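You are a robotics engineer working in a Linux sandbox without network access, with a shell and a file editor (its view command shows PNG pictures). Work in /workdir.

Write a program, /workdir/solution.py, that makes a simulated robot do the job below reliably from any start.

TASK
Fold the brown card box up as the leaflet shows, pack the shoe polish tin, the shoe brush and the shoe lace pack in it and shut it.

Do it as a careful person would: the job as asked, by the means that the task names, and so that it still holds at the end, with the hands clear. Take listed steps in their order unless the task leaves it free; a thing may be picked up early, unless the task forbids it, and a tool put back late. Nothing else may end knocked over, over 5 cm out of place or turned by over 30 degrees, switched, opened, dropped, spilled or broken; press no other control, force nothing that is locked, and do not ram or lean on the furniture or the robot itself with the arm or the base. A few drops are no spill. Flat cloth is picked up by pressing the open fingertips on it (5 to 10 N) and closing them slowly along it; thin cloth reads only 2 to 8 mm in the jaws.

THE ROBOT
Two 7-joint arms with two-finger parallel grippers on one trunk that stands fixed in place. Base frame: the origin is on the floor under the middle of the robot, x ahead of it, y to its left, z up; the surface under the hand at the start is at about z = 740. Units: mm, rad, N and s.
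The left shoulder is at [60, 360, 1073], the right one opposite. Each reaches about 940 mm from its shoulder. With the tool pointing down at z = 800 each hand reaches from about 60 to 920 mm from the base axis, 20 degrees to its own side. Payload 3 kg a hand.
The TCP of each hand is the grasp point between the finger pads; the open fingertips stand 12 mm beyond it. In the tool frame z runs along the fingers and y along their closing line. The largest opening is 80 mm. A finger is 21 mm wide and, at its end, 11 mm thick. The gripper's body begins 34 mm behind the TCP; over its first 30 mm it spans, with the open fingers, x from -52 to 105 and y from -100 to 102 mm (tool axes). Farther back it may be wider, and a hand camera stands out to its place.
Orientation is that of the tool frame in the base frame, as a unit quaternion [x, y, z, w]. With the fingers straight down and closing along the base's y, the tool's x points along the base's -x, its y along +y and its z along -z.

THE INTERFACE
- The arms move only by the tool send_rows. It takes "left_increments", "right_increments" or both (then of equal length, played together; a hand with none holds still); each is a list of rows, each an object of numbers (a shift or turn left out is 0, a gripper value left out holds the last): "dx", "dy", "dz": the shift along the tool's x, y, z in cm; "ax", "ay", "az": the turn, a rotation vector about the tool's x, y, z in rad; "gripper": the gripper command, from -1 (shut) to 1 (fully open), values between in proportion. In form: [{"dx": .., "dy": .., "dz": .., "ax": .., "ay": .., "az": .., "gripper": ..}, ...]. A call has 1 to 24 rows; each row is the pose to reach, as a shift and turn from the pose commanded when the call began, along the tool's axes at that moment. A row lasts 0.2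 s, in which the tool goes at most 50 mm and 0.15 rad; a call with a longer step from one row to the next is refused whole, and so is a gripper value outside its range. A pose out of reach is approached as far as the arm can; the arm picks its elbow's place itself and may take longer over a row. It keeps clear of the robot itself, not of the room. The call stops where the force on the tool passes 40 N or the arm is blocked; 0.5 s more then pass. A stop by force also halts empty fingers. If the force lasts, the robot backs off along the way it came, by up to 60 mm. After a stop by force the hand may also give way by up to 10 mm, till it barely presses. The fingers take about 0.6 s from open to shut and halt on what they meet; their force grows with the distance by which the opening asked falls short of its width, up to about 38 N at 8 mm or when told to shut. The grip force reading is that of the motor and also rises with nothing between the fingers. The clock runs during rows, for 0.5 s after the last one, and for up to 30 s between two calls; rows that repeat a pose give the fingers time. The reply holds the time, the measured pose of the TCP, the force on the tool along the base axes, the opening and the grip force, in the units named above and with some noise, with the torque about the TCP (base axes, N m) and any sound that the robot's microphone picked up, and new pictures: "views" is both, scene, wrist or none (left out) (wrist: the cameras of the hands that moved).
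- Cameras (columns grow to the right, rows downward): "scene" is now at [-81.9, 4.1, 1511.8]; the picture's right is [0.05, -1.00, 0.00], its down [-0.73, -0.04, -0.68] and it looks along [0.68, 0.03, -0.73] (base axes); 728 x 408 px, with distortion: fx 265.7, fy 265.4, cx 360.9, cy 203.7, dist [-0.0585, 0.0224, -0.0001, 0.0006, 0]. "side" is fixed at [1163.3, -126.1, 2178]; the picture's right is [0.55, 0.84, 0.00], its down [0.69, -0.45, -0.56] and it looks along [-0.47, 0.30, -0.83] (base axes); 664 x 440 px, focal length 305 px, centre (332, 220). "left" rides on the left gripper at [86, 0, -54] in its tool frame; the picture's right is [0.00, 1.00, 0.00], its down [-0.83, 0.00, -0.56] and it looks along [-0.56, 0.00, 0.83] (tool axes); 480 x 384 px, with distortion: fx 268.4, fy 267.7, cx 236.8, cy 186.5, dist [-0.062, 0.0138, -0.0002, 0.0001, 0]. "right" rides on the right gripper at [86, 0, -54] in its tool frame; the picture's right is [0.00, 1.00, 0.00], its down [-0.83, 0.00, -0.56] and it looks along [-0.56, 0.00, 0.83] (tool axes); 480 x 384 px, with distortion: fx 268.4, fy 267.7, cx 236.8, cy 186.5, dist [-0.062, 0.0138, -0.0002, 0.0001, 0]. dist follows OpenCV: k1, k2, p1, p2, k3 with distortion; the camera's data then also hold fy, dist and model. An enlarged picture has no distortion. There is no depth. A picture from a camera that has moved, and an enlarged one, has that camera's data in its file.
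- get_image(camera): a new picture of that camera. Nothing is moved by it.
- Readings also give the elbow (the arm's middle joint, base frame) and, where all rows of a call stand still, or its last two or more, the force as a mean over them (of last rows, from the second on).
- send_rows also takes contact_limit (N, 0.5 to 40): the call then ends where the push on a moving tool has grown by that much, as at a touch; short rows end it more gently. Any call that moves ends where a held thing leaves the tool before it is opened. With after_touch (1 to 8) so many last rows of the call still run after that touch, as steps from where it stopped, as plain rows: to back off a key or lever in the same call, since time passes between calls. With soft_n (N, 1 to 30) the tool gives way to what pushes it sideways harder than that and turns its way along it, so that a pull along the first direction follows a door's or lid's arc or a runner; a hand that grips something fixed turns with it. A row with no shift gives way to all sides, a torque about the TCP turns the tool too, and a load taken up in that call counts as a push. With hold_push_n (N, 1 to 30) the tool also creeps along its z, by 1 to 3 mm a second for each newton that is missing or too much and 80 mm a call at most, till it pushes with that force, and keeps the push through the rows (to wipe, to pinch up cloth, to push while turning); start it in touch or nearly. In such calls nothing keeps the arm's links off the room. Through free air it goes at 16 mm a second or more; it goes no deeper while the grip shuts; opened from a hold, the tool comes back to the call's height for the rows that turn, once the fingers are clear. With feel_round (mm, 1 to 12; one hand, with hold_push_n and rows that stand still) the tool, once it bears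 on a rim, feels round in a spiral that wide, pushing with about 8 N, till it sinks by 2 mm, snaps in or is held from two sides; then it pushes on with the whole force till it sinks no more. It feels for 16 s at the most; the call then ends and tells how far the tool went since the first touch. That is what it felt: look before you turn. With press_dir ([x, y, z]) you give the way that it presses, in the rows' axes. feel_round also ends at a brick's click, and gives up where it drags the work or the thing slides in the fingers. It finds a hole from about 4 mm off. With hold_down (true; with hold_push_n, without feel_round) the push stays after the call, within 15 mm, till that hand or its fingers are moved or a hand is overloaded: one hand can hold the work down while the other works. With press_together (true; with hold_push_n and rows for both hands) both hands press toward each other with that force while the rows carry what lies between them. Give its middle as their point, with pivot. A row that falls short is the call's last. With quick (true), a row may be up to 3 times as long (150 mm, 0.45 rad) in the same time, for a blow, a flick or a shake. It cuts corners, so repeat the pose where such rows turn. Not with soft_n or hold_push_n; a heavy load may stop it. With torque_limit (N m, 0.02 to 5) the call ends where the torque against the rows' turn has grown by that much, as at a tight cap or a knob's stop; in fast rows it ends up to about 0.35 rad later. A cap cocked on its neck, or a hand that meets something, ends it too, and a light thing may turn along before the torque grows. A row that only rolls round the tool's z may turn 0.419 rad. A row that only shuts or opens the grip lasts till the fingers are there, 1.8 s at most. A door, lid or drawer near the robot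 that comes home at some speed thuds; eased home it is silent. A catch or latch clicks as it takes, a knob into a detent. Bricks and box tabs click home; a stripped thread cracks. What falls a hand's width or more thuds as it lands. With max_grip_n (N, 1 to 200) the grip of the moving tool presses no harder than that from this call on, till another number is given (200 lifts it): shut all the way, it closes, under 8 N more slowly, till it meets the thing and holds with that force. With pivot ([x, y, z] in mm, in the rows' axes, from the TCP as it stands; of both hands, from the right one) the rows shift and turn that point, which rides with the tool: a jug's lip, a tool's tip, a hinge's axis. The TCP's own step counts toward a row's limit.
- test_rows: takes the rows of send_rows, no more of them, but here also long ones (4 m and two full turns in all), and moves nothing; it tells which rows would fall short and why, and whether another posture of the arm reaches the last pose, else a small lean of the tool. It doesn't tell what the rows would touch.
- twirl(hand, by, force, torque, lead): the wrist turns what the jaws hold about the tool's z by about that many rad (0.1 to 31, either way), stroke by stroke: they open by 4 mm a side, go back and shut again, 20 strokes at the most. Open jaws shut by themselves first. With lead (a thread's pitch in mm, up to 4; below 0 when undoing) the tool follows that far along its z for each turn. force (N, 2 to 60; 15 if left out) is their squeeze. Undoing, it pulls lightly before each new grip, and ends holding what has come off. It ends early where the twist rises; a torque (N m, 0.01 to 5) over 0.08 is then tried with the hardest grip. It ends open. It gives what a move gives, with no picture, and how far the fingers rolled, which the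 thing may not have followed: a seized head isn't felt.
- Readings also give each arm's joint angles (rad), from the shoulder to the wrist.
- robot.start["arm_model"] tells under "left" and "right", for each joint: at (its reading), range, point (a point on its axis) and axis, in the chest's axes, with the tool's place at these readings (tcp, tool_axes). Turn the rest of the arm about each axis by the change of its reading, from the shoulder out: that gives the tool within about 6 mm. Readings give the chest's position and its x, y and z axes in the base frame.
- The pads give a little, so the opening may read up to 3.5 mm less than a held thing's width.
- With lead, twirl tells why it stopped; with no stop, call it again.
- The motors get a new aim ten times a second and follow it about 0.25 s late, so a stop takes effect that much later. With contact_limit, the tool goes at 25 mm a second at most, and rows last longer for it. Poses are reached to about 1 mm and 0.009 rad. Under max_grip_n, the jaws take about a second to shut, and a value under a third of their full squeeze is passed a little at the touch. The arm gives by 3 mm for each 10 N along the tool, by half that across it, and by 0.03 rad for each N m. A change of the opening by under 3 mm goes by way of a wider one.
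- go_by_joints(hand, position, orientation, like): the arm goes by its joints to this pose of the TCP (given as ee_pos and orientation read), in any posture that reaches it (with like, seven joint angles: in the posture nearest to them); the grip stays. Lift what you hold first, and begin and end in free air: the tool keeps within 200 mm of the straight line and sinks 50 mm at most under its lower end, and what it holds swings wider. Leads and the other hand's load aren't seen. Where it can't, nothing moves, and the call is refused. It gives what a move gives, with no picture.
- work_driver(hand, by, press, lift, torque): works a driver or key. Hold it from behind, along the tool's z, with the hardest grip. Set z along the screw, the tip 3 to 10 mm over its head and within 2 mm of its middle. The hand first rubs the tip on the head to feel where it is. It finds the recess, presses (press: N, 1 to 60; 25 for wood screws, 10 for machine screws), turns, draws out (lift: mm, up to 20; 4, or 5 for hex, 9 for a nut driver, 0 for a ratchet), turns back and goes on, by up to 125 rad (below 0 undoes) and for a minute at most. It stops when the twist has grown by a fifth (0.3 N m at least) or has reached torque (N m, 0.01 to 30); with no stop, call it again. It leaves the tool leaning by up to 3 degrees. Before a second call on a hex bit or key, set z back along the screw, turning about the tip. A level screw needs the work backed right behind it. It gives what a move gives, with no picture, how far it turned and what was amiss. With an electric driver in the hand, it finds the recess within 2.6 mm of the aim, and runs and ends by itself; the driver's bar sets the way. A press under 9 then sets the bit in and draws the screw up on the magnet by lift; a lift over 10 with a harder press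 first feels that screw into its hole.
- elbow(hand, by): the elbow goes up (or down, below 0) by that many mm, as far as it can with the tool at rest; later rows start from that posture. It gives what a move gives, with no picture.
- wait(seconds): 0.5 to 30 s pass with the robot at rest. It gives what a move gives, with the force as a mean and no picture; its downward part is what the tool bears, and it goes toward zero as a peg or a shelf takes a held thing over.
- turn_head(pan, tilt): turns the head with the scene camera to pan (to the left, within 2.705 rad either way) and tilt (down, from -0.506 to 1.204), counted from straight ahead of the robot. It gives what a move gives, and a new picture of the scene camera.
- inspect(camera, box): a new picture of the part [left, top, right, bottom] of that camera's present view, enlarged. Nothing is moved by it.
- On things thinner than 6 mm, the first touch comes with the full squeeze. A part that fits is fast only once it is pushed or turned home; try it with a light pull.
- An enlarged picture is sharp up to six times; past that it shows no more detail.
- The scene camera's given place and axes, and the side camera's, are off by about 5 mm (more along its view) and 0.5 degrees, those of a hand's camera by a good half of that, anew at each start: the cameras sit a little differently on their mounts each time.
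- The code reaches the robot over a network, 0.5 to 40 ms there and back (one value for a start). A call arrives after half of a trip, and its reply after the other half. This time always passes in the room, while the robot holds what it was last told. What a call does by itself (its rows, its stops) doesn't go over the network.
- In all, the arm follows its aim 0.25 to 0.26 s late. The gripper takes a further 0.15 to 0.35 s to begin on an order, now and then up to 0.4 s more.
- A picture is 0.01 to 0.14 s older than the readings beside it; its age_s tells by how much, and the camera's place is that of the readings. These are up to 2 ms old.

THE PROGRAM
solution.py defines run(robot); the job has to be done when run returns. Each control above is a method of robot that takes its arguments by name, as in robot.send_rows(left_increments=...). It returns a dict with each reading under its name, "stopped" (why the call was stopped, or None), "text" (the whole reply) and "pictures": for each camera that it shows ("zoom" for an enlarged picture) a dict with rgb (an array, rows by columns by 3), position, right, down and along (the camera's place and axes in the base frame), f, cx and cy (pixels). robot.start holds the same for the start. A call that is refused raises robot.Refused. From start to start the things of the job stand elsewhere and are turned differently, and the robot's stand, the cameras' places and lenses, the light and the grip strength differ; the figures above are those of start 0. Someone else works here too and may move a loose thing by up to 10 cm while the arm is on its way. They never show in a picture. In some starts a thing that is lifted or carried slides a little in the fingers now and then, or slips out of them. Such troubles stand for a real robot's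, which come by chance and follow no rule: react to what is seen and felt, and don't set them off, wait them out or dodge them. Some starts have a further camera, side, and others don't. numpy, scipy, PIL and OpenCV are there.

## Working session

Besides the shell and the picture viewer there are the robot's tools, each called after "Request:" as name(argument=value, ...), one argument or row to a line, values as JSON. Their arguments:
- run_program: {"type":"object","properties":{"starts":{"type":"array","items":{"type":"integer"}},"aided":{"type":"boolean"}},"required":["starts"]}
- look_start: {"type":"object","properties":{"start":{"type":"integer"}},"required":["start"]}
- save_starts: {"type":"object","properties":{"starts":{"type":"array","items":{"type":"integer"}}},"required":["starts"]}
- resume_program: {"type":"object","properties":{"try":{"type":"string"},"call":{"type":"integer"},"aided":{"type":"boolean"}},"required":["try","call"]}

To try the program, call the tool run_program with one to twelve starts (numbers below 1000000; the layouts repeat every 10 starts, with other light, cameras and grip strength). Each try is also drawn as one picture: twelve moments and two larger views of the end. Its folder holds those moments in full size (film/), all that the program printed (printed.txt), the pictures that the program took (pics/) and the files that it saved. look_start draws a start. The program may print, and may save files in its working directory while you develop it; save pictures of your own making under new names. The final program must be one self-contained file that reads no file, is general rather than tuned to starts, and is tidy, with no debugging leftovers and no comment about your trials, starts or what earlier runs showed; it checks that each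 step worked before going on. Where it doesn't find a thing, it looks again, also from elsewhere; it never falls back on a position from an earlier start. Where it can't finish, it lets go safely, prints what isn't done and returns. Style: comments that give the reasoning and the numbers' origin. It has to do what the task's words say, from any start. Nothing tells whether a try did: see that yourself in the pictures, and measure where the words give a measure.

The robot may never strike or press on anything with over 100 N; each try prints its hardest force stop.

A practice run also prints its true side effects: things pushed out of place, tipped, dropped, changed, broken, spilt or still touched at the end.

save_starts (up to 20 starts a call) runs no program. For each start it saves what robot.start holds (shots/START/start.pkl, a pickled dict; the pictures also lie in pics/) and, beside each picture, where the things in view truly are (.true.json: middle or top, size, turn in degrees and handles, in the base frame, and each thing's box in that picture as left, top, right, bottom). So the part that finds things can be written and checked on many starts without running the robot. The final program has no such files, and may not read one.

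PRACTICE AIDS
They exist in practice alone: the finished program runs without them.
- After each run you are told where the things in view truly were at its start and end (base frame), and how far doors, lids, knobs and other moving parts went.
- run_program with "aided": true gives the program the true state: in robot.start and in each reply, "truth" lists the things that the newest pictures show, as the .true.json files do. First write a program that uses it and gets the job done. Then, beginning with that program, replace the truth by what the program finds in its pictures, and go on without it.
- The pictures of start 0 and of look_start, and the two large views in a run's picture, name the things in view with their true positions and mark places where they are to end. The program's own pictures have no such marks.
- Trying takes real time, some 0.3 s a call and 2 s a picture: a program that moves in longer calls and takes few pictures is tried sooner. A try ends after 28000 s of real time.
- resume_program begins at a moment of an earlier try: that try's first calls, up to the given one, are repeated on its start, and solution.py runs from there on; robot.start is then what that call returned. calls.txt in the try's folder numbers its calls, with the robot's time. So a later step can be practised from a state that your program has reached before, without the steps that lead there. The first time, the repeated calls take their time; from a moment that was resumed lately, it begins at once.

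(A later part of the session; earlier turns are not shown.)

```bash
cd /workdir; for s in 58 57; do grep -E "NOTE|cut" runs/083_start$s/dev.txt | cut -c1-150; python3 dev/lg.py 083_start$s 110 200 RoW,RWt,RiW,LoW,LWt,LiW | grep -E "set_upright:[89]|set_upright:10|roll_over:[46]" | cut -c1-130; done
```

```text
cut right 0
   NOTE 184 ['latch:16', 'roll_in:9'] None ['heard: click']
cut left -1
   NOTE 212 ['roll_over:4', 'roll_over:1'] stopped in row 3 (left hand): the held thing left the tool; the commanded pose is now the measured one []
   NOTE 224 ['latch:9', 'roll_in:9'] None ['heard: click']
138 set_upright:8 R-7,-59,81 g80 | box590,4 y1 RoW=89 RWt=35 RiW=19 LoW=1 LWt=0
139 set_upright:9 R-7,-66,62 g48 | box590,4 y1 RoW=88 RWt=39 RiW=21 LoW=1 LWt=0
140 roll_over:4 R-6,-66,29 g34 | box589,3 y1 RoW=89 RWt=68 RiW=67 LoW=1
142 roll_over:6 R-5,-71,28 F2,-3,0 g21 | box589,5 y1 RoW=91 RWt=62 RiW=89 LoW=1
172 set_upright:8 R-8,-59,80 g80 | box590,4 y1 RoW=89 RWt=41 RiW=66 LoW=1
173 set_upright:9 R-7,-65,62 g48 | box590,4 y1 RoW=89 RWt=41 RiW=66 LoW=1 LWt=0
174 roll_over:4 R-7,-67,29 g34 | box590,4 y1 RoW=88 RWt=53 RiW=84 LoW=1
176 roll_over:6 R-6,-70,29 F1,-3,-1 g23 | box589,4 y1 RoW=90 RWt=55 RiW=93 LoW=1
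cut right 0
   NOTE 143 ['latch:16', 'roll_in:9'] None ['heard: click']
cut left -1
   NOTE 171 ['roll_over:4', 'roll_over:1'] stopped in row 3 (left hand): the held thing left the tool; the commanded pose is now the measured one []
   NOTE 183 ['latch:9', 'roll_in:9'] None ['heard: click']
131 set_upright:8 R-6,-57,77 g80 | box592,8 y1 RoW=90 RWt=36 RiW=18 LoW=1
132 set_upright:9 R-5,-63,60 g48 | box592,7 y1 RoW=89 RWt=42 RiW=20 LoW=1
133 roll_over:4 R-5,-66,29 F0,1,2 g34 | box592,7 y1 RoW=88 RWt=74 RiW=64 LoW=1
135 roll_over:6 R-4,-70,27 F1,-3,0 g22 | box592,8 y1 RoW=91 RWt=72 RiW=80 LoW=1
169 set_upright:8 L-7,59,78 g80 | box595,7 y1 RoW=89 RWt=87 RiW=92 LoW=89 LWt=37 LiW=1
170 set_upright:9 L-6,69,68 F-6,5,20 g58 | box595,7 y1 RoW=89 RWt=87 RiW=92 LoW=78 LWt=48 LiW=14
171 roll_over:4 L-7,69,51 F-1,3,1 g39 | box595,8 y1 RoW=89 RWt=87 RiW=92 LoW=84 LWt=25 LiW=66 STOP
175 set_upright:8 L-5,61,79 g80 | box595,7 y1 RoW=89 RWt=87 RiW=92 LoW=86 LWt=13 LiW=48
176 set_upright:9 L-6,66,60 g48 | box595,7 y1 RoW=89 RWt=87 RiW=92 LoW=87 LWt=15 LiW=52
177 roll_over:4 L-5,67,28 g34 | box595,7 y1 RoW=89 RWt=87 RiW=92 LoW=87 LWt=44 LiW=95
179 roll_over:6 L-5,70,27 g22 | box595,7 y1 RoW=89 RWt=87 RiW=92 LoW=90 LWt=45 LiW=106
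```

```bash
cd /workdir; python3 dev/lg.py 083_start58 120 186 fW,bW,RoW,RWt,RiW,RfE,RbE | awk 'NR<=30 || NR>=46' | cut -c1-125; echo; python3 dev/lg.py 083_start58 205 226 LoW,LWt,LiW | cut -c1-110
```

```text
120 right_back:6 R-42,-217,122 g0 | box589,5 y1 fW=80 bW=81 RiW=0 RfE=88
121 raise_side:15 R-19,-212,61 g0 | box589,5 y1 fW=80 bW=80 RoW=0 RWt=-0 RiW=0
122 raise_side:16 R-20,-210,12 g0 | box589,5 y1 fW=80 bW=80 RoW=0 RWt=-0 RiW=0 RfE=88
123 raise_side:17 L-55,56,40 g2 | box590,5 y1 t8 fW=80 bW=79 RoW=0 RWt=-0 RiW=0
124 raise_side:18 R-22,-172,12 g0 | box590,5 y1 t8 fW=80 RoW=5 RWt=2 RiW=2 RfE=88 RbE=80
125 raise_side:19 L-55,52,36 g2 R-24,-171,15 g0 | box591,5 y1 fW=80 bW=79 RoW=15 RWt=9 RiW=8 RfE=88 RbE=80
126 raise_side:20 R-23,-85,24 F0,-2,0 g0 | box590,4 y1 fW=80 RoW=92 RWt=0 RiW=1 RfE=98 RbE=96
127 raise_side:23 L-52,52,37 F-1,2,-1 g2 | box590,5 y1 fW=86 RoW=92 RWt=0 RiW=1 RfE=108 RbE=95
128 raise_side:24 | box590,5 y2 fW=86 RoW=91 RWt=0 RiW=1 RfE=105 RbE=94
129 raise_side:25 R-20,-191,44 g0 | box589,4 y1 fW=86 bW=77 RoW=47 RWt=0 RiW=1 RfE=88
130 look:9 R-44,-173,170 g0 | box589,4 y1 fW=86 bW=77 RiW=1 RfE=88
131 hook_over:3 R-8,-209,54 g34 | box589,4 y1 fW=86 bW=77 RoW=47 RWt=0 RiW=1
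132 hook_over:4 R-7,-109,77 g34 | box590,4 y1 fW=86 RoW=82 RWt=13 RiW=6 RfE=88 RbE=88
133 hook_over:5 R-7,-72,61 g34 | box590,4 y1 fW=86 RoW=91 RWt=48 RiW=14 RfE=102 RbE=94
134 roll_over:5 R-8,-65,38 g34 | box590,3 y1 fW=86 bW=78 RoW=90 RWt=71 RiW=45 RfE=90 RbE=96
135 withdraw:7 R-45,-214,118 g0 | box590,4 y1 fW=86 bW=78 RWt=35 RiW=20 RfE=88
136 look:9 R-50,-174,171 g0 | box590,4 y1 fW=86 bW=78 RiW=20 RfE=88
137 set_upright:6 R-8,-133,54 g80 | box590,4 y1 fW=86 RoW=57 RWt=44 RiW=24 RfE=88 RbE=88
138 set_upright:8 R-7,-59,81 g80 | box590,4 y1 fW=86 RoW=89 RWt=35 RiW=19 RfE=89 RbE=89
139 set_upright:9 R-7,-66,62 g48 | box590,4 y1 fW=86 RoW=88 RWt=39 RiW=21 RfE=89 RbE=89
140 roll_over:4 R-6,-66,29 g34 | box589,3 y1 fW=86 bW=77 RoW=89 RWt=68 RiW=67 RfE=89 RbE=92
141 roll_over:5 R-5,-67,29 F-1,2,1 g34 | box589,3 y1 fW=86 bW=77 RoW=88 RWt=68 RiW=68 RfE=89 RbE=89
142 roll_over:6 R-5,-71,28 F2,-3,0 g21 | box589,5 y1 fW=86 bW=78 RoW=91 RWt=62 RiW=89 RfE=98 RbE=95
143 roll_over:10 R-6,-73,15 g22 | box589,3 y1 fW=86 bW=78 RoW=89 RWt=62 RiW=99 RfE=89 RbE=89
144 roll_over:10 R-5,-76,16 g22 | box589,3 y1 fW=86 bW=78 RoW=89 RWt=62 RiW=103 RfE=89 RbE=89
145 latch:4 R-5,-78,16 F1,-3,-0 g6 | box589,4 y1 fW=86 bW=78 RoW=90 RWt=62 RiW=118 RfE=90 RbE=90
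146 latch:9 R-5,-77,9 F-0,-9,15 g9 | box590,6 y2 fW=86 bW=79 RoW=90 RWt=59 RiW=116 RfE=90 RbE=91
147 latch:16 R-6,-77,8 F-2,-6,20 g9 | box590,6 y2 fW=86 bW=79 RoW=90 RWt=64 RiW=112 RfE=90 RbE=91
148 latch:16 R-5,-78,7 F-4,-4,26 g8 | box590,6 y2 fW=86 bW=80 RoW=90 RWt=71 RiW=107 RfE=89 RbE=90
149 latch:16 R-5,-78,7 F-1,-2,25 g8 | box590,6 y2 fW=86 bW=81 RoW=90 RWt=74 RiW=104 RfE=89 RbE=90
165 latch:16 R-5,-78,6 F-4,-1,29 g7 | box590,6 y2 fW=86 bW=82 RoW=90 RWt=74 RiW=104 RfE=89 RbE=90
166 latch:16 R-5,-78,6 F2,-1,27 g7 | box590,5 y2 fW=86 bW=82 RoW=90 RWt=74 RiW=104 RfE=89 RbE=90
167 latch:18 R-4,-77,9 g40 | box590,4 y2 fW=86 bW=82 RoW=90 RWt=74 RiW=105 RfE=90 RbE=90
168 latch:19 R-74,-180,92 g40 | box590,4 y1 fW=86 bW=82 RWt=74 RfE=89
169 look:9 R-45,-175,172 g0 | box590,4 y1 fW=86 bW=82 RiW=106 RfE=89
170 look:9 R-19,-219,152 g0 | box590,4 y1 fW=86 bW=81 RiW=67 RfE=88
171 set_upright:6 R-6,-134,55 g80 | box590,4 y1 fW=86 RoW=51 RWt=41 RiW=67 RfE=88 RbE=87
172 set_upright:8 R-8,-59,80 g80 | box590,4 y1 fW=86 RoW=89 RWt=41 RiW=66 RfE=89 RbE=89
173 set_upright:9 R-7,-65,62 g48 | box590,4 y1 fW=86 RoW=89 RWt=41 RiW=66 RfE=89 RbE=89
174 roll_over:4 R-7,-67,29 g34 | box590,4 y1 fW=86 bW=79 RoW=88 RWt=53 RiW=84 RfE=89 RbE=89
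175 roll_over:5 R-6,-69,29 g34 | box589,3 y1 fW=86 bW=79 RoW=88 RWt=52 RiW=87 RfE=89 RbE=89
176 roll_over:6 R-6,-70,29 F1,-3,-1 g23 | box589,4 y1 fW=86 bW=79 RoW=90 RWt=55 RiW=93 RfE=90 RbE=92
177 roll_over:10 R-6,-71,16 g22 | box589,3 y1 fW=86 bW=79 RoW=89 RWt=61 RiW=98 RfE=89 RbE=89
178 roll_over:10 R-7,-76,15 g22 | box589,3 y1 fW=86 bW=79 RoW=89 RWt=61 RiW=105 RfE=89 RbE=89
179 latch:4 R-7,-79,15 F-0,-2,0 g6 | box590,5 y1 fW=86 bW=79 RoW=90 RWt=63 RiW=117 RfE=90 RbE=90
180 latch:9 R-6,-78,9 F-4,-10,16 g6 | box590,6 y2 fW=86 bW=80 RoW=90 RWt=59 RiW=121 RfE=90 RbE=90
181 latch:16 R-7,-78,8 F-2,-6,19 g6 | box591,6 y2 fW=86 bW=80 RoW=90 RWt=64 RiW=116 RfE=90 RbE=90
182 latch:16 R-7,-78,7 F-0,-5,23 g6 | box591,6 y2 fW=86 bW=81 RoW=90 RWt=73 RiW=108 RfE=90 RbE=90
183 latch:16 R-7,-78,7 F1,-3,24 g6 | box591,6 y2 fW=86 bW=82 RoW=90 RWt=82 RiW=99 RfE=89 RbE=90
184 latch:16 R-6,-78,7 F0,-3,28 g7 | box590,6 y2 fW=86 bW=83 RoW=90 RWt=88 RiW=93 RfE=89 RbE=89 click
185 latch:18 R-6,-77,8 g40 | box590,4 y2 fW=86 bW=83 RoW=89 RWt=86 RiW=93 RfE=89 RbE=89
186 latch:19 R-77,-181,94 g40 | box590,4 y1 fW=86 bW=83 RWt=86 RfE=89

205 hook_over:5 L-8,73,62 g34 | box590,2 y1 LoW=91 LWt=48 LiW=12
206 roll_over:5 L-7,67,48 g34 | box590,2 y1 LoW=91 LWt=78 LiW=11
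207 withdraw:7 L-45,215,119 g0 | box590,2 y2 LiW=1
208 look:9 L-46,177,172 g0 | box590,2 y2 LiW=1
209 set_upright:6 L-8,131,51 g80 | box590,2 y1 LoW=66 LWt=51 LiW=4
210 set_upright:8 L-7,58,79 g80 | box590,2 y1 LoW=89 LWt=38 LiW=1
211 set_upright:9 L-6,68,67 F-3,6,17 g59 | box590,2 y1 LoW=78 LWt=52 LiW=12
212 roll_over:4 L-9,68,52 F-0,2,-0 g39 | box590,3 y1 LoW=87 LWt=30 LiW=58 STOP
213 withdraw:7 L-44,213,121 g0 | box590,2 y2 LiW=46
214 look:9 L-46,174,171 g0 | box590,2 y1 LiW=46
215 set_upright:6 L-8,131,53 g80 | box590,2 y1 LoW=54 LWt=26 LiW=52
216 set_upright:8 L-8,59,77 F2,0,-0 g80 | box590,2 y1 LoW=88 LWt=20 LiW=45
217 set_upright:9 L-8,65,58 g47 | box590,2 y1 LoW=88 LWt=21 LiW=46
218 roll_over:4 L-6,68,26 g34 | box589,2 y1 LoW=87 LWt=53 LiW=88
219 roll_over:5 L-7,70,25 g34 | box589,3 y2 LoW=87 LWt=52 LiW=91
220 roll_over:6 L-6,71,25 F0,2,1 g22 | box589,2 y2 LoW=90 LWt=53 LiW=99
221 roll_over:10 L-5,73,12 g22 | box589,3 y2 LoW=89 LWt=58 LiW=106
222 roll_over:10 L-5,77,12 F0,-2,0 g22 | box589,3 y2 LoW=89 LWt=57 LiW=110
223 latch:4 L-6,78,12 g6 | box589,2 y1 LoW=90 LWt=58 LiW=122
224 latch:9 L-6,78,7 F-3,9,20 g7 | box590,0 y1 LoW=90 LWt=88 LiW=93 click
225 latch:18 L-6,78,8 g41 | box590,2 y1 LoW=89 LWt=85 LiW=94
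226 latch:19 L-74,178,89 g41 | box590,2 y2 LWt=85
```

```bash
cd /workdir; diff dev/v2_076/m_walls.py dev/v2/m_walls.py; diff dev/v2_076/b_blank.py dev/v2/b_blank.py;  diff dev/v2_076/k_look.py dev/v2/k_look.py
```

```text
287a288,307
> def hook_over(arms, box, hand):
>     """The inner finger sets the straight flap upright and bends its end inward, over the wall's top."""
>     at = partial(fork, box, hand)
>     arms.move(**{hand: [station(box, hand, gap=34), at(-115, 62, 27)]})
>     arms.move(14, **{hand: [at(-72, 60, 27), at(-42, 76, 27), at(-12, 84, 25)]})
>     arms.move(8, **{hand: [at(10, 80, 25), at(23, 68, 25)]})
> 
> 
> def set_upright(arms, box, hand):
>     """A flap that has sprung back from a first go is hooked over already, so the inner finger would pass above it
>     and press it on to the ears. The outer finger of the wide open hand sets it upright. The hand then tilts about
>     that finger, so that the inner one shuts on to the flap from above: against its end, it would wedge it."""
>     def outer_at(inward, h, tilt, gap):
>         return fork(box, hand, *([inward, h] + gap * ray(tilt)), tilt, gap)
>     arms.move(**{hand: [station(box, hand, gap=80), outer_at(-89, 32, 30, 80)]})
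>     # At 53 degrees the inner finger is over a flap that slopes up by 50, and the gripper's body 14 mm over the table.
>     arms.move(8, **{hand: [outer_at(-3, 32, 30, 80), outer_at(-3, 45, 53, 80)]})
>     arms.move(3, **{hand: [outer_at(-3, 45, 53, 61)] * 3 + [outer_at(-3, 43, 42, 48)]})
> 
> 
289,290c309,310
<     """The inner finger sets the flap upright, and goes on over the wall's top and down inside, folding the two top
<     creases; the outer finger comes down outside the wall and keeps it from giving way."""
---
>     """The inner finger goes down inside the wall, folding the two top creases; the outer finger comes down outside
>     the wall and keeps it from giving way."""
292,300d311
<     if box.angle(hand + ' inner') < 25:
<         arms.move(**{hand: [station(box, hand, gap=34), at(-115, 62, 27)]})
<         arms.move(14, **{hand: [at(-72, 60, 27), at(-42, 76, 27), at(-12, 84, 25)]})
<         arms.move(8, **{hand: [at(10, 80, 25), at(23, 68, 25)]})
<     else:
<         # A flap that has sprung back from a first go is hooked over already, and it takes the outer finger of the
<         # wide open hand to set it upright.
<         arms.move(**{hand: [station(box, hand, gap=80), at(-20, 72, 30, 80)]})
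<         arms.move(8, **{hand: at(66, 72, 30, 80)})
303,305c314,321
<     arms.grip(hand, 22)
<     arms.move(5, **{hand: [at(19, 24, 0, 22), at(18, 13, 0, 22)]})
<     arms.move(3, **{hand: at(13.5, 13, 0, 22)})
---
>     if arms.grip(hand, 22) > 36:  # lengthwise, the inner wall holds the fingers 50 mm apart
>         raise Stopped('the side flap is wedged between the fingers')
>     for step, way in ((5, [at(19, 24, 0, 22), at(18, 13, 0, 22)]), (3, at(13.5, 13, 0, 22))):
>         # The robot may take the card between the fingers for a held thing, and stop as it gives way. That is no harm.
>         if not arms.attempt(step, **{hand: way}):
>             if not arms.lost_hold():
>                 raise Stopped('the side flap does not go down')
>             arms.move(step, **{hand: way})
313a330,331
>     if arms.gap(hand) > 16:
>         raise Stopped('the inner wall does not come up against the outer one')
331c349
<     clicks = arms.clicks
---
>     clicks, hooked = arms.clicks, False
333a352,353
>             (set_upright if hooked else hook_over)(arms, box, hand)
>             hooked = True
341c361,362
<         box = look(arms, box.bent({outer: 54, top: 54, inner: 54}), hinges=[outer, inner], hands=[hand])
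---
>         sprung = {outer: 54, top: 54 * hooked, inner: 54 * hooked}
>         box = look(arms, box.bent(sprung), hinges=list(sprung), hands=[hand])
38c38,39
<     """Takes the hands from wherever a move was stopped to their stations."""
---
>     """Takes the hands from wherever a move was stopped to their stations. A hand under load reads some mm off its
>     commanded pose, so that is read anew there, at rest in free air."""
42c43
<         ways[hand] = way + [shifted(rest, [0, 0, way[-1].tip[2] - rest.tip[2]]), rest]
---
>         ways[hand] = way + [shifted(rest, [0, 0, way[-1].tip[2] - rest.tip[2]])] + [rest] * 4
43a45
>     arms.aim.update({hand: arms.measured(hand, 0) for hand in hands})
```

```bash
cd /workdir; ls; ls dev dev/v2; cat dev/mk.sh; wc -l dev/v2/*.py
```

```text
__pycache__
dev
pics
runs
shots
solution.py
start0
dev:
base.py
chk.py
e1.py
ev.py
fake.py
fake_hooks.py
final_066.py
final_076.py
kin.py
lg.py
lid.py
m_steps_040.py
m_steps_043.py
m_steps_046.py
m_steps_052.py
mk.sh
mont.py
ov.py
smoke_lid.py
sol_051.py
v1
v1_old
v2
v2_063
v2_066
v2_072
v2_074
v2_076
vis.py
vt.py
z_run_force.py
z_run_full.py
z_run_lid.py
z_run_plain.py

dev/v2:
a_motion.py
b_blank.py
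c_vision.py
k_look.py
m_walls.py
p_pack.py
r_lid.py
y_dev.py
z_run.py
#!/bin/sh
# dev build (with logging); "sh dev/mk.sh final" leaves the logging out
cd /workdir
if [ "$1" = final ]; then cat dev/v2/[a-x]_*.py > solution.py; else cat dev/v2/[a-z]_*.py > solution.py; fi
python3 -m py_compile solution.py
  184 dev/v2/a_motion.py
   83 dev/v2/b_blank.py
  369 dev/v2/c_vision.py
  119 dev/v2/k_look.py
  387 dev/v2/m_walls.py
  175 dev/v2/p_pack.py
  262 dev/v2/r_lid.py
  133 dev/v2/y_dev.py
   18 dev/v2/z_run.py
 1730 total
```

```bash
cd /workdir; cat dev/v2/m_walls.py
```

```text
# --------------------------------------------------------------------------------------------- front and back wall

PITCH = 36.0  # the right hand points this far forward at the table's edge, to reach under the card


def press(arms, hand, touch, depth):
    """Holds the card down: lands slowly where the fingertips just touch it, and aims depth mm deeper. The arm is a
    spring of about 2 N/mm, so under 1 N/mm means that the hand has no hold."""
    arms.move(12, **{hand: shifted(touch, [0, 0, 4])})
    for _ in range(3):
        if arms.attempt(2, **{hand: shifted(touch, [0, 0, -depth])}) and arms.force(hand)[2] > depth:
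            return
    raise Stopped('the %s hand gets no hold on the card' % hand)


def base_hold(box, h):
    """The left fingers on the base, leaning so that their camera is out of the right hand's way."""
    return box.pose(14, 44, h, -180, (-14, 0), 44)


def flap_hold(box, hand, h):
    """The fingers on the far end of a side flap, from where the hand is clear of the walls and the lid."""
    s = SIDE[hand]
    return box.pose(0, 172 * s, h, -90 * s, (0, -10 * s), 64)


def edge_finger(box, u, h):
    """The right hand's shut fingers at the right end of the front wall, away from the left hand."""
    return box.pose(u, -66, h, 0, (PITCH, 0))


def way_under(box):
    """Round the front wall's overhanging edge to below it."""
    return [box.pose(-116, -120, 60, 0, (15, 0)), edge_finger(box, -116, -24)]


def under_edge(box, crease, length, angle):
    """The finger's upper face, 16 mm from its end, bears the edge of the card that turns about the crease at u."""
    edge = [crease, 0] + length * ray(180 - angle)
    return edge_finger(box, *(edge + 16 * ray(-max(90 - PITCH, angle)) - 10.5 * ray(PITCH)))


def against_front(box, angle, r=38):
    """The fingertip on the outside of the front wall, r from its crease. Past the angle at which the wall lies
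    square to the finger, the tip's other corner takes over."""
    touch = [-48.5, 1] + r * ray(180 - angle) - ray(90 - angle)
    return edge_finger(box, *(touch - 10.5 * ray(PITCH) * np.clip(4 * sind(angle + PITCH), -1, 1)))


def crease_back(arms, box):
    """Breaks the back wall's crease while the blank is flat: the left hand holds the back wall down and the right
    lifts all that lies before it to 56 degrees. Laid down again, the lid stands some 23 degrees off the table,
    room for a finger. The left hand stays on the base, for the blank would now rock over on to its lid."""
    def hold(h):
        return box.pose(68, 36, h, -180, (-20, 0), 56)
    lift = partial(under_edge, box, 48.5, 149)
    arms.move(left=[hold(70), hold(20)], right=way_under(box))
    press(arms, 'left', hold(4.5), 7)
    arms.move(15, right=[lift(angle) for angle in (-2, 10, 25, 40, 56)])
    arms.wait(2.5)
    arms.move(20, right=[lift(42), lift(30), lift(20), shifted(lift(20), box.frame @ [-35, 0, -5])])
    arms.move(20, left=[hold(45), base_hold(box, 45)])
    press(arms, 'left', base_hold(box, 4), 7.5)


def raise_front(arms, box):
    """Lifts the front wall and pushes it over till its ears' edges meet the side flaps, at about 140 degrees."""
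    arms.move(right=way_under(box))
    if arms.force('left')[2] < 7:
        press(arms, 'left', base_hold(box, 4), 7.5)
    arms.move(8, right=[under_edge(box, -48.5, 52, angle) for angle in (0, 20, 40, 55)]
              + [against_front(box, angle) for angle in (75, 90, 105, 122)])
    for angle in range(134, 147, 3):
        arms.move(5, right=[against_front(box, angle)] * 3)
        if np.linalg.norm(arms.force('right')) > 3:  # the crease alone takes 2 N
            break
    arms.wait(3)
    arms.move(12, right=[against_front(box, angle, 40) for angle in (120, 100, 65)])
    arms.move(right=box.pose(-90, -150, 100, -30, (10, 10)))


def fold_front(arms, box, goal):
    box = achieve(arms, box, crease_back, {'back': 23}, 16, hands=['right'], prepare=partial(drag, goal=goal))
    return achieve(arms, box, raise_front, {'front': 81}, 72, hands=['right'])


def ramp(v, lean):
    """How high over the fingertips' middle a leaning finger is, at the wing's edge, with the tips v from the middle."""
    return 10.5 * sind(lean) + (117 - v + 10.5 * cosd(lean)) * cosd(lean) / sind(lean)


def under_lid(box, angle):
    """The right hand's shut fingers come from the side under the wing, which lies in the lid's plane."""
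    lean, v = np.interp(angle, (20, 40), (48, 60)), np.interp(angle, (20, 40), (99, 92))
    below = 11.5 * sind(angle) + ramp(v, lean) * cosd(angle) + 1
    u, h = [48.5, 1] + np.interp(angle, (20, 80), (116, 98)) * ray(angle) - below * ray(angle + 90)
    return box.pose(u, -v, max(h, 11.5), -90, (0, lean))


def behind_lid(box, hand, angle):
    """The wide open hand astride a wing, with the rear pad holding lid and back wall at this angle. Shut fingers
    would bend the wing with their thick roots. The pad slides toward the crease as it goes, so as not to lift."""
    s, lean, v = SIDE[hand], np.interp(angle, (35, 60), (60, 72)), np.interp(angle, (35, 60), (97, 90))
    u, h = [48.5, 1] + np.interp(angle, (20, 80, 140), (116, 104, 98)) * ray(angle) - ray(angle + 90)
    h -= np.interp(angle, (75, 105), (ramp(v, lean), -10))
    return box.pose(u - 40, v * s, h, 90 * s, (0, -lean * s), 80)


def lift_back(arms, box):
    """Brings the back wall to rest at about 40 degrees, high enough for the open hand. The left hand holds the base
    for this first, hardest part, with the wrist turned so that the lid has room to rise."""
    def hold(h):
        return box.pose(-14, 20, h, gap=50)
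    beside = box.aside(under_lid(box, 17), -42)
    arms.move(right=[station(box, 'right'), box.pose(60, -175, 90, -90, (0, 45)), shifted(beside, [0, 0, 22])])
    arms.move(6, right=beside)
    arms.move(15, right=under_lid(box, 17))
    arms.move(left=[arms.raised('left', 85), hold(85), hold(25)])
    press(arms, 'left', hold(2), 6.5)
    arms.move(12, right=[under_lid(box, angle) for angle in (25, 35, 50, 65, 78)])
    arms.wait(1.5)
    arms.move(20, right=[under_lid(box, angle) for angle in (60, 45, 33)])
    arms.move(20, left=[hold(75), flap_hold(box, 'left', 75)])
    arms.move(right=box.aside(arms.aim['right'], -45))


def raise_back(arms, box):
    """Takes lid and back wall over to the wall's stop at 140 degrees; the lid gives by some 8 more."""
    behind = partial(behind_lid, box, 'right')
    if box.angle('back') < 32:
        lift_back(arms, box)
    else:
        arms.move(left=[station(box, 'left', -90, 10, 64), flap_hold(box, 'left', 60)],
                  right=station(box, 'right', 90, 60, 80))
    first = max(32, box.angle('back') - 8)
    arms.move(right=box.aside(behind(first), -45))
    arms.grip('right', 80)
    press(arms, 'left', flap_hold(box, 'left', 3.8), 8)
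    angles = [first] + [angle for angle in (45, 60, 75, 90, 105, 120, 132, 143, 148) if angle > first]
    arms.move(15, right=[behind(angle) for angle in angles])
    arms.wait(7)
    arms.move(20, right=[behind(angle) for angle in (130, 115, 100, 90, 75)])
    arms.move(right=box.aside(arms.aim['right'], -70))
    arms.move(15, left=arms.raised('left', 50))


def fold_back(arms, box):
    return achieve(arms, box, raise_back, {'back': 81}, 72, ['front'])


# ------------------------------------------------------------------------------------------------------------ ears

def hook_ears(arms, box, hand, ears):
    """Turns flat ears in by about 45 degrees, with the hand slanting in from the side: an upright one would meet
    the lid's wing. It pushes low down, since a push high on an ear tips the wall instead."""
    s = SIDE[hand]

    def at(u, v, gap, h=12, lean=42):
        return box.pose(u, v * s, h, 90 * s, (0, -lean * s), gap)
    if 'back' in ears:
        # The open hand goes astride the ear; as it shuts, the rear finger draws the ear forward.
        arms.move(**{hand: [at(28, 170, 80, 70), at(28, 145, 80, 32)]})
        arms.move(8, **{hand: at(28, 120, 80)})
        arms.grip(hand, 30)
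        arms.move(8, **{hand: [at(12, 108, 30), at(4, 96, 30, 16, 52)] + [at(4, 86, 30, 23, 60)] * 5})
        arms.move(25, **{hand: [at(0, 125, 30, 26, 56), at(0, 150, 30, 30)]})
    if 'front' in ears:
        arms.move(25, **{hand: at(-76, 150, 0, 30)})
        arms.move(8, **{hand: [at(-76, 120, 0), at(-48, 118, 0), at(-33, 108, 0)] + [at(-25, 96, 0, 14, 48)] * 4})
        arms.move(25, **{hand: at(-42, 128, 0, 18)})
    arms.move(25, **{hand: at(-68, 165, 0, 55, 20)})


# For each ear: the height and forward lean of the shut fingers, their way (u, v) in an arc round the ear's crease
# at (+-48.5, 79) till the ear is at about 155 degrees, and their way out between the two ears.
SWEEP = {'back': (17, 17, [(27, 134), (26, 122), (18, 110), (14, 99), (13, 86), (16, 74), (22, 65), (31, 59)],
                  [(14, 70), (9, 112)]),
         'front': (15, 0, [(-34, 148), (-36, 126), (-25, 112), (-14, 94), (-12, 76), (-16, 66), (-26, 56)],
                   [(-12, 70), (-10, 112)])}


def sweep_ear(arms, box, hand, ear):
    height, lean, (start, *arc), out = SWEEP[ear]

    def at(u, v, h=height):
        return box.pose(u, v * SIDE[hand], h, 0, (lean, 0))
    arms.move(25, **{hand: [at(0.7 * start[0], 158, 40), at(*start)]})
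    arms.move(8, **{hand: [at(*place) for place in arc]})
    arms.wait(3)
    arms.move(15, **{hand: [at(*place) for place in out] + [at(6, 148, 28)]})


def turn_ears_in(arms, box, hand):
    """Folds the ears on this hand's side that are not in yet, while the other hand holds the far side flap."""
    other = OTHER[hand]
    angle = {ear: box.angle('%s %s ear' % (hand, ear)) for ear in SWEEP}
    flat = [ear for ear in SWEEP if angle[ear] < 50]
    arms.move(**{hand: [station(box, hand), station(box, hand, 90, 42, 80) if flat else station(box, hand)],
                 other: [station(box, other), station(box, other, -90, 10, 64), flap_hold(box, other, 60)]})
    press(arms, other, flap_hold(box, other, 3.8), 8)
    if flat:
        hook_ears(arms, box, hand, flat)
    arms.move(**{hand: box.pose(-68, 165 * SIDE[hand], 55, 0, (10, 0))})
    for ear in SWEEP:
        if angle[ear] < 82:
            sweep_ear(arms, box, hand, ear)
    arms.move(**{hand: box.pose(-10, 170 * SIDE[hand], 70), other: flap_hold(box, other, 60)})


def fold_ears(arms, box):
    for hand in ('right', 'left'):
        # Under 78 degrees an ear's lower edge still stands on the side flap and keeps it from rising.
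        ears = {hand + ' front ear': 88, hand + ' back ear': 88}
        box = achieve(arms, box, partial(turn_ears_in, hand=hand), ears, 78, ['front', 'back'])
    return box


# ------------------------------------------------------------------------------------------------------ side walls

def front_pinch(box, hand, angle, r=35, gap=0):
    """The fingers astride the front wall at this angle, r from its crease, and leaning out of the other's way."""
    s = SIDE[hand]
    upright = box.pose(-48.5, 52 * s, 1 + r, -90 * s, (0, -28 * s), gap)
    return box.turned(hand, upright, (-48.5, 0, 1), [0, angle - 90, 0])


def take_front(arms, box, holder, angle=86):
    """Pinches the front wall: a firm hold on the box, by which that wall can also be set upright."""
    arms.move(**{holder: [station(box, holder), station(box, holder, -90, 28, 36),
                          front_pinch(box, holder, angle, 90, 36)], OTHER[holder]: station(box, OTHER[holder])})
    arms.move(15, **{holder: front_pinch(box, holder, angle, gap=36)})
    arms.grip(holder, 0)


def leave_front(arms, box, holder):
    s = SIDE[holder]
    arms.grip(holder, 30)
    arms.move(**{holder: [front_pinch(box, holder, 86, 75, 30),
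                          box.pose(-68, 190 * s, 80, -90 * s, (0, -10 * s), 30)]})


def right_back(arms, box, hand):
    """Folding its ears has drawn the back wall outward; a push to just past upright brings it back to 80 degrees."""
    out = 70 * SIDE[hand]
    arms.move(**{hand: [station(box, hand, 90, 40, 80), box.aside(behind_lid(box, hand, 64), out)]})
    arms.move(15, **{hand: behind_lid(box, hand, 64)})
    arms.move(10, **{hand: [behind_lid(box, hand, angle) for angle in (80, 97, 97, 97, 72)]})
    arms.move(**{hand: [box.aside(arms.aim[hand], out), station(box, hand, 90, 40)]})


def raise_side(arms, box, hand, front):
    """The holder rolls the box by 8 degrees, which lifts this side's flap off the table. The shut fingers go under
    it and push it upright, nearer and nearer to its crease so that only that one bends. It springs back to 45."""
    s, holder = SIDE[hand], OTHER[hand]

    def at(v, h, lean=36):
        return box.pose(-22, v * s, h, 90 * s, (0, -lean * s))

    def scoop(angle, r, lean):
        """The tip's upper corner on the outside of the flap at this angle, r from its crease."""
        inward, h = [0, 1] + r * ray(180 - angle) - ray(90 - angle) - 10.5 * ray(lean)
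        return at(81 - inward, h, lean)

    def rolled(degrees):
        return box.turned(holder, front_pinch(box, holder, front), (0, -81 * s, 0), [degrees * s, 0, 0])
    arms.move(**{hand: [station(box, hand, 90, 36), at(210, 60)]})
    arms.move(15, **{hand: at(210, 13)})
    arms.move(5, **{holder: [rolled(4), rolled(8)]})
    arms.move(12, **{hand: at(172, 13)})
    arms.move(8, **{holder: [rolled(4), rolled(0)], hand: [at(172, 18), scoop(15, 86, 42)]})
    arms.move(10, **{hand: [scoop(30, 80, 52), scoop(45, 72, 58), scoop(60, 60, 60), scoop(75, 42, 60),
                            scoop(90, 32, 61)]})
    # An ear's corner stands above the side wall's top unless its own wall is at 83 degrees or more.
    arms.move(5, **{holder: front_pinch(box, holder, 86)})
    arms.wait(1)
    arms.move(20, **{hand: [scoop(70, 44, 60), scoop(48, 70, 60), at(190, 45, 55)]})


def fork(box, hand, inward, h, tilt, gap=34):
    """The fingers closing along v, tilted toward the box, with the inner pad's end this far inside the side crease."""
    s = SIDE[hand]
    inward, h = [inward, h] - gap / 2 * ray(tilt)
    return box.pose(-7, (81 - inward) * s, h, 0, (0, -tilt * s), gap)


def hook_over(arms, box, hand):
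    """The inner finger sets the straight flap upright and bends its end inward, over the wall's top."""
    at = partial(fork, box, hand)
    arms.move(**{hand: [station(box, hand, gap=34), at(-115, 62, 27)]})
    arms.move(14, **{hand: [at(-72, 60, 27), at(-42, 76, 27), at(-12, 84, 25)]})
    arms.move(8, **{hand: [at(10, 80, 25), at(23, 68, 25)]})


def set_upright(arms, box, hand):
    """A flap that has sprung back from a first go is hooked over already, so the inner finger would pass above it
    and press it on to the ears. The outer finger of the wide open hand sets it upright. The hand then tilts about
    that finger, so that the inner one shuts on to the flap from above: against its end, it would wedge it."""
    def outer_at(inward, h, tilt, gap):
        return fork(box, hand, *([inward, h] + gap * ray(tilt)), tilt, gap)
    arms.move(**{hand: [station(box, hand, gap=80), outer_at(-89, 32, 30, 80)]})
    # At 53 degrees the inner finger is over a flap that slopes up by 50, and the gripper's body 14 mm over the table.
    arms.move(8, **{hand: [outer_at(-3, 32, 30, 80), outer_at(-3, 45, 53, 80)]})
    arms.move(3, **{hand: [outer_at(-3, 45, 53, 61)] * 3 + [outer_at(-3, 43, 42, 48)]})


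def roll_over(arms, box, hand):
    """The inner finger goes down inside the wall, folding the two top creases; the outer finger comes down outside
    the wall and keeps it from giving way."""
    at = partial(fork, box, hand)
    arms.move(6, **{hand: [at(28, 56, 25), at(30, 43, 15), at(31, 26, 0)]})
    arms.move(3, **{hand: at(28, 26, 0)})
    if arms.grip(hand, 22) > 36:  # lengthwise, the inner wall holds the fingers 50 mm apart
        raise Stopped('the side flap is wedged between the fingers')
    for step, way in ((5, [at(19, 24, 0, 22), at(18, 13, 0, 22)]), (3, at(13.5, 13, 0, 22))):
        # The robot may take the card between the fingers for a held thing, and stop as it gives way. That is no harm.
        if not arms.attempt(step, **{hand: way}):
            if not arms.lost_hold():
                raise Stopped('the side flap does not go down')
            arms.move(step, **{hand: way})


def latch(arms, box, hand, clicks):
    """Pinches the doubled wall, which slides the tab along the floor to its slot, and presses on the wall's top with
    the gripper's body, with 28 N, till the tab has crept in and there are more clicks than these."""
    for force in (14, 28):
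        if arms.grip(hand, 0, max_grip_n=force) < 8.5:  # outer wall, ear and inner wall make 6 mm
            break
    if arms.gap(hand) > 16:
        raise Stopped('the inner wall does not come up against the outer one')
    # Now a light grip, so that the pads can slide down the outer wall. Should they stick, 14 mm still make under 40 N.
    arms.attempt(1.5, max_grip_n=5, **{hand: [fork(box, hand, 6.5, -1, 0, 0)] * 3})
    for _ in range(20):
        if arms.clicks > clicks:
            break
        # The hand gives way sideways, so that it neither drags the box nor leans the wall.
        force = arms.force(hand)
        shift = np.r_[np.clip(force[:2] / 5, -2, 2), -np.clip((28 - force[2]) / 2.2, -2, 3)]
        arms.attempt(1, **{hand: [shifted(arms.aim[hand], shift)] * 10})
    # Wide open, or a finger would lift the box on the way out.
    arms.grip(hand, 40, max_grip_n=200)
    arms.move(**{hand: [box.pose(-7, 79 * SIDE[hand], 75, gap=40), box.pose(-75, 180 * SIDE[hand], 90, gap=40)]})


def roll_in(arms, box, hand):
    """Rolls and presses till the tab clicks. A wall that stays up after three silent goes is held by its tab too."""
    outer, top, inner = (hand + ' ' + part for part in ('outer', 'top', 'inner'))
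    clicks, hooked = arms.clicks, False
    for _ in range(3):
        try:
            (set_upright if hooked else hook_over)(arms, box, hand)
            hooked = True
            roll_over(arms, box, hand)
            latch(arms, box, hand, clicks)
        except Stopped:
            withdraw(arms, box, [hand])
        if arms.clicks > clicks:
            break
        # Unlatched, the flap's three creases spring back to 0.6 of their 90 degrees.
        sprung = {outer: 54, top: 54 * hooked, inner: 54 * hooked}
        box = look(arms, box.bent(sprung), hinges=list(sprung), hands=[hand])
    if arms.clicks == clicks and box.angle(outer) < 75:
        raise Failure('the tab of the %s wall does not click in' % hand)
    return box.bent({outer: 90, top: 90, inner: 90, hand + ' front ear': 89, hand + ' back ear': 89})


def fold_side(arms, box, hand, first):
    """One hand raises a side flap and rolls it in over the ears, while the other holds the front wall."""
    holder, outer = OTHER[hand], hand + ' outer'
    front = 80 if first else 86  # the first flap passes the ears more easily with the front wall a little out
    take_front(arms, box, holder, 76 if first else 86)
    if first:
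        arms.move(5, **{holder: front_pinch(box, holder, front)})
        right_back(arms, box, hand)
    box = box.bent({'front': 86, 'back': 82})
    box = achieve(arms, box, partial(raise_side, hand=hand, front=front), {outer: 45}, 33, ['back'], [hand])
    box = roll_in(arms, box, hand)
    leave_front(arms, box, holder)
    box = look(arms, box, {outer: 90}, ['back'])
    if box.angle(outer) < 80:
        raise Failure('the %s wall does not stay up' % hand)
    return box


def fold_sides(arms, box):
    return fold_side(arms, fold_side(arms, box, 'right', True), 'left', False)
```

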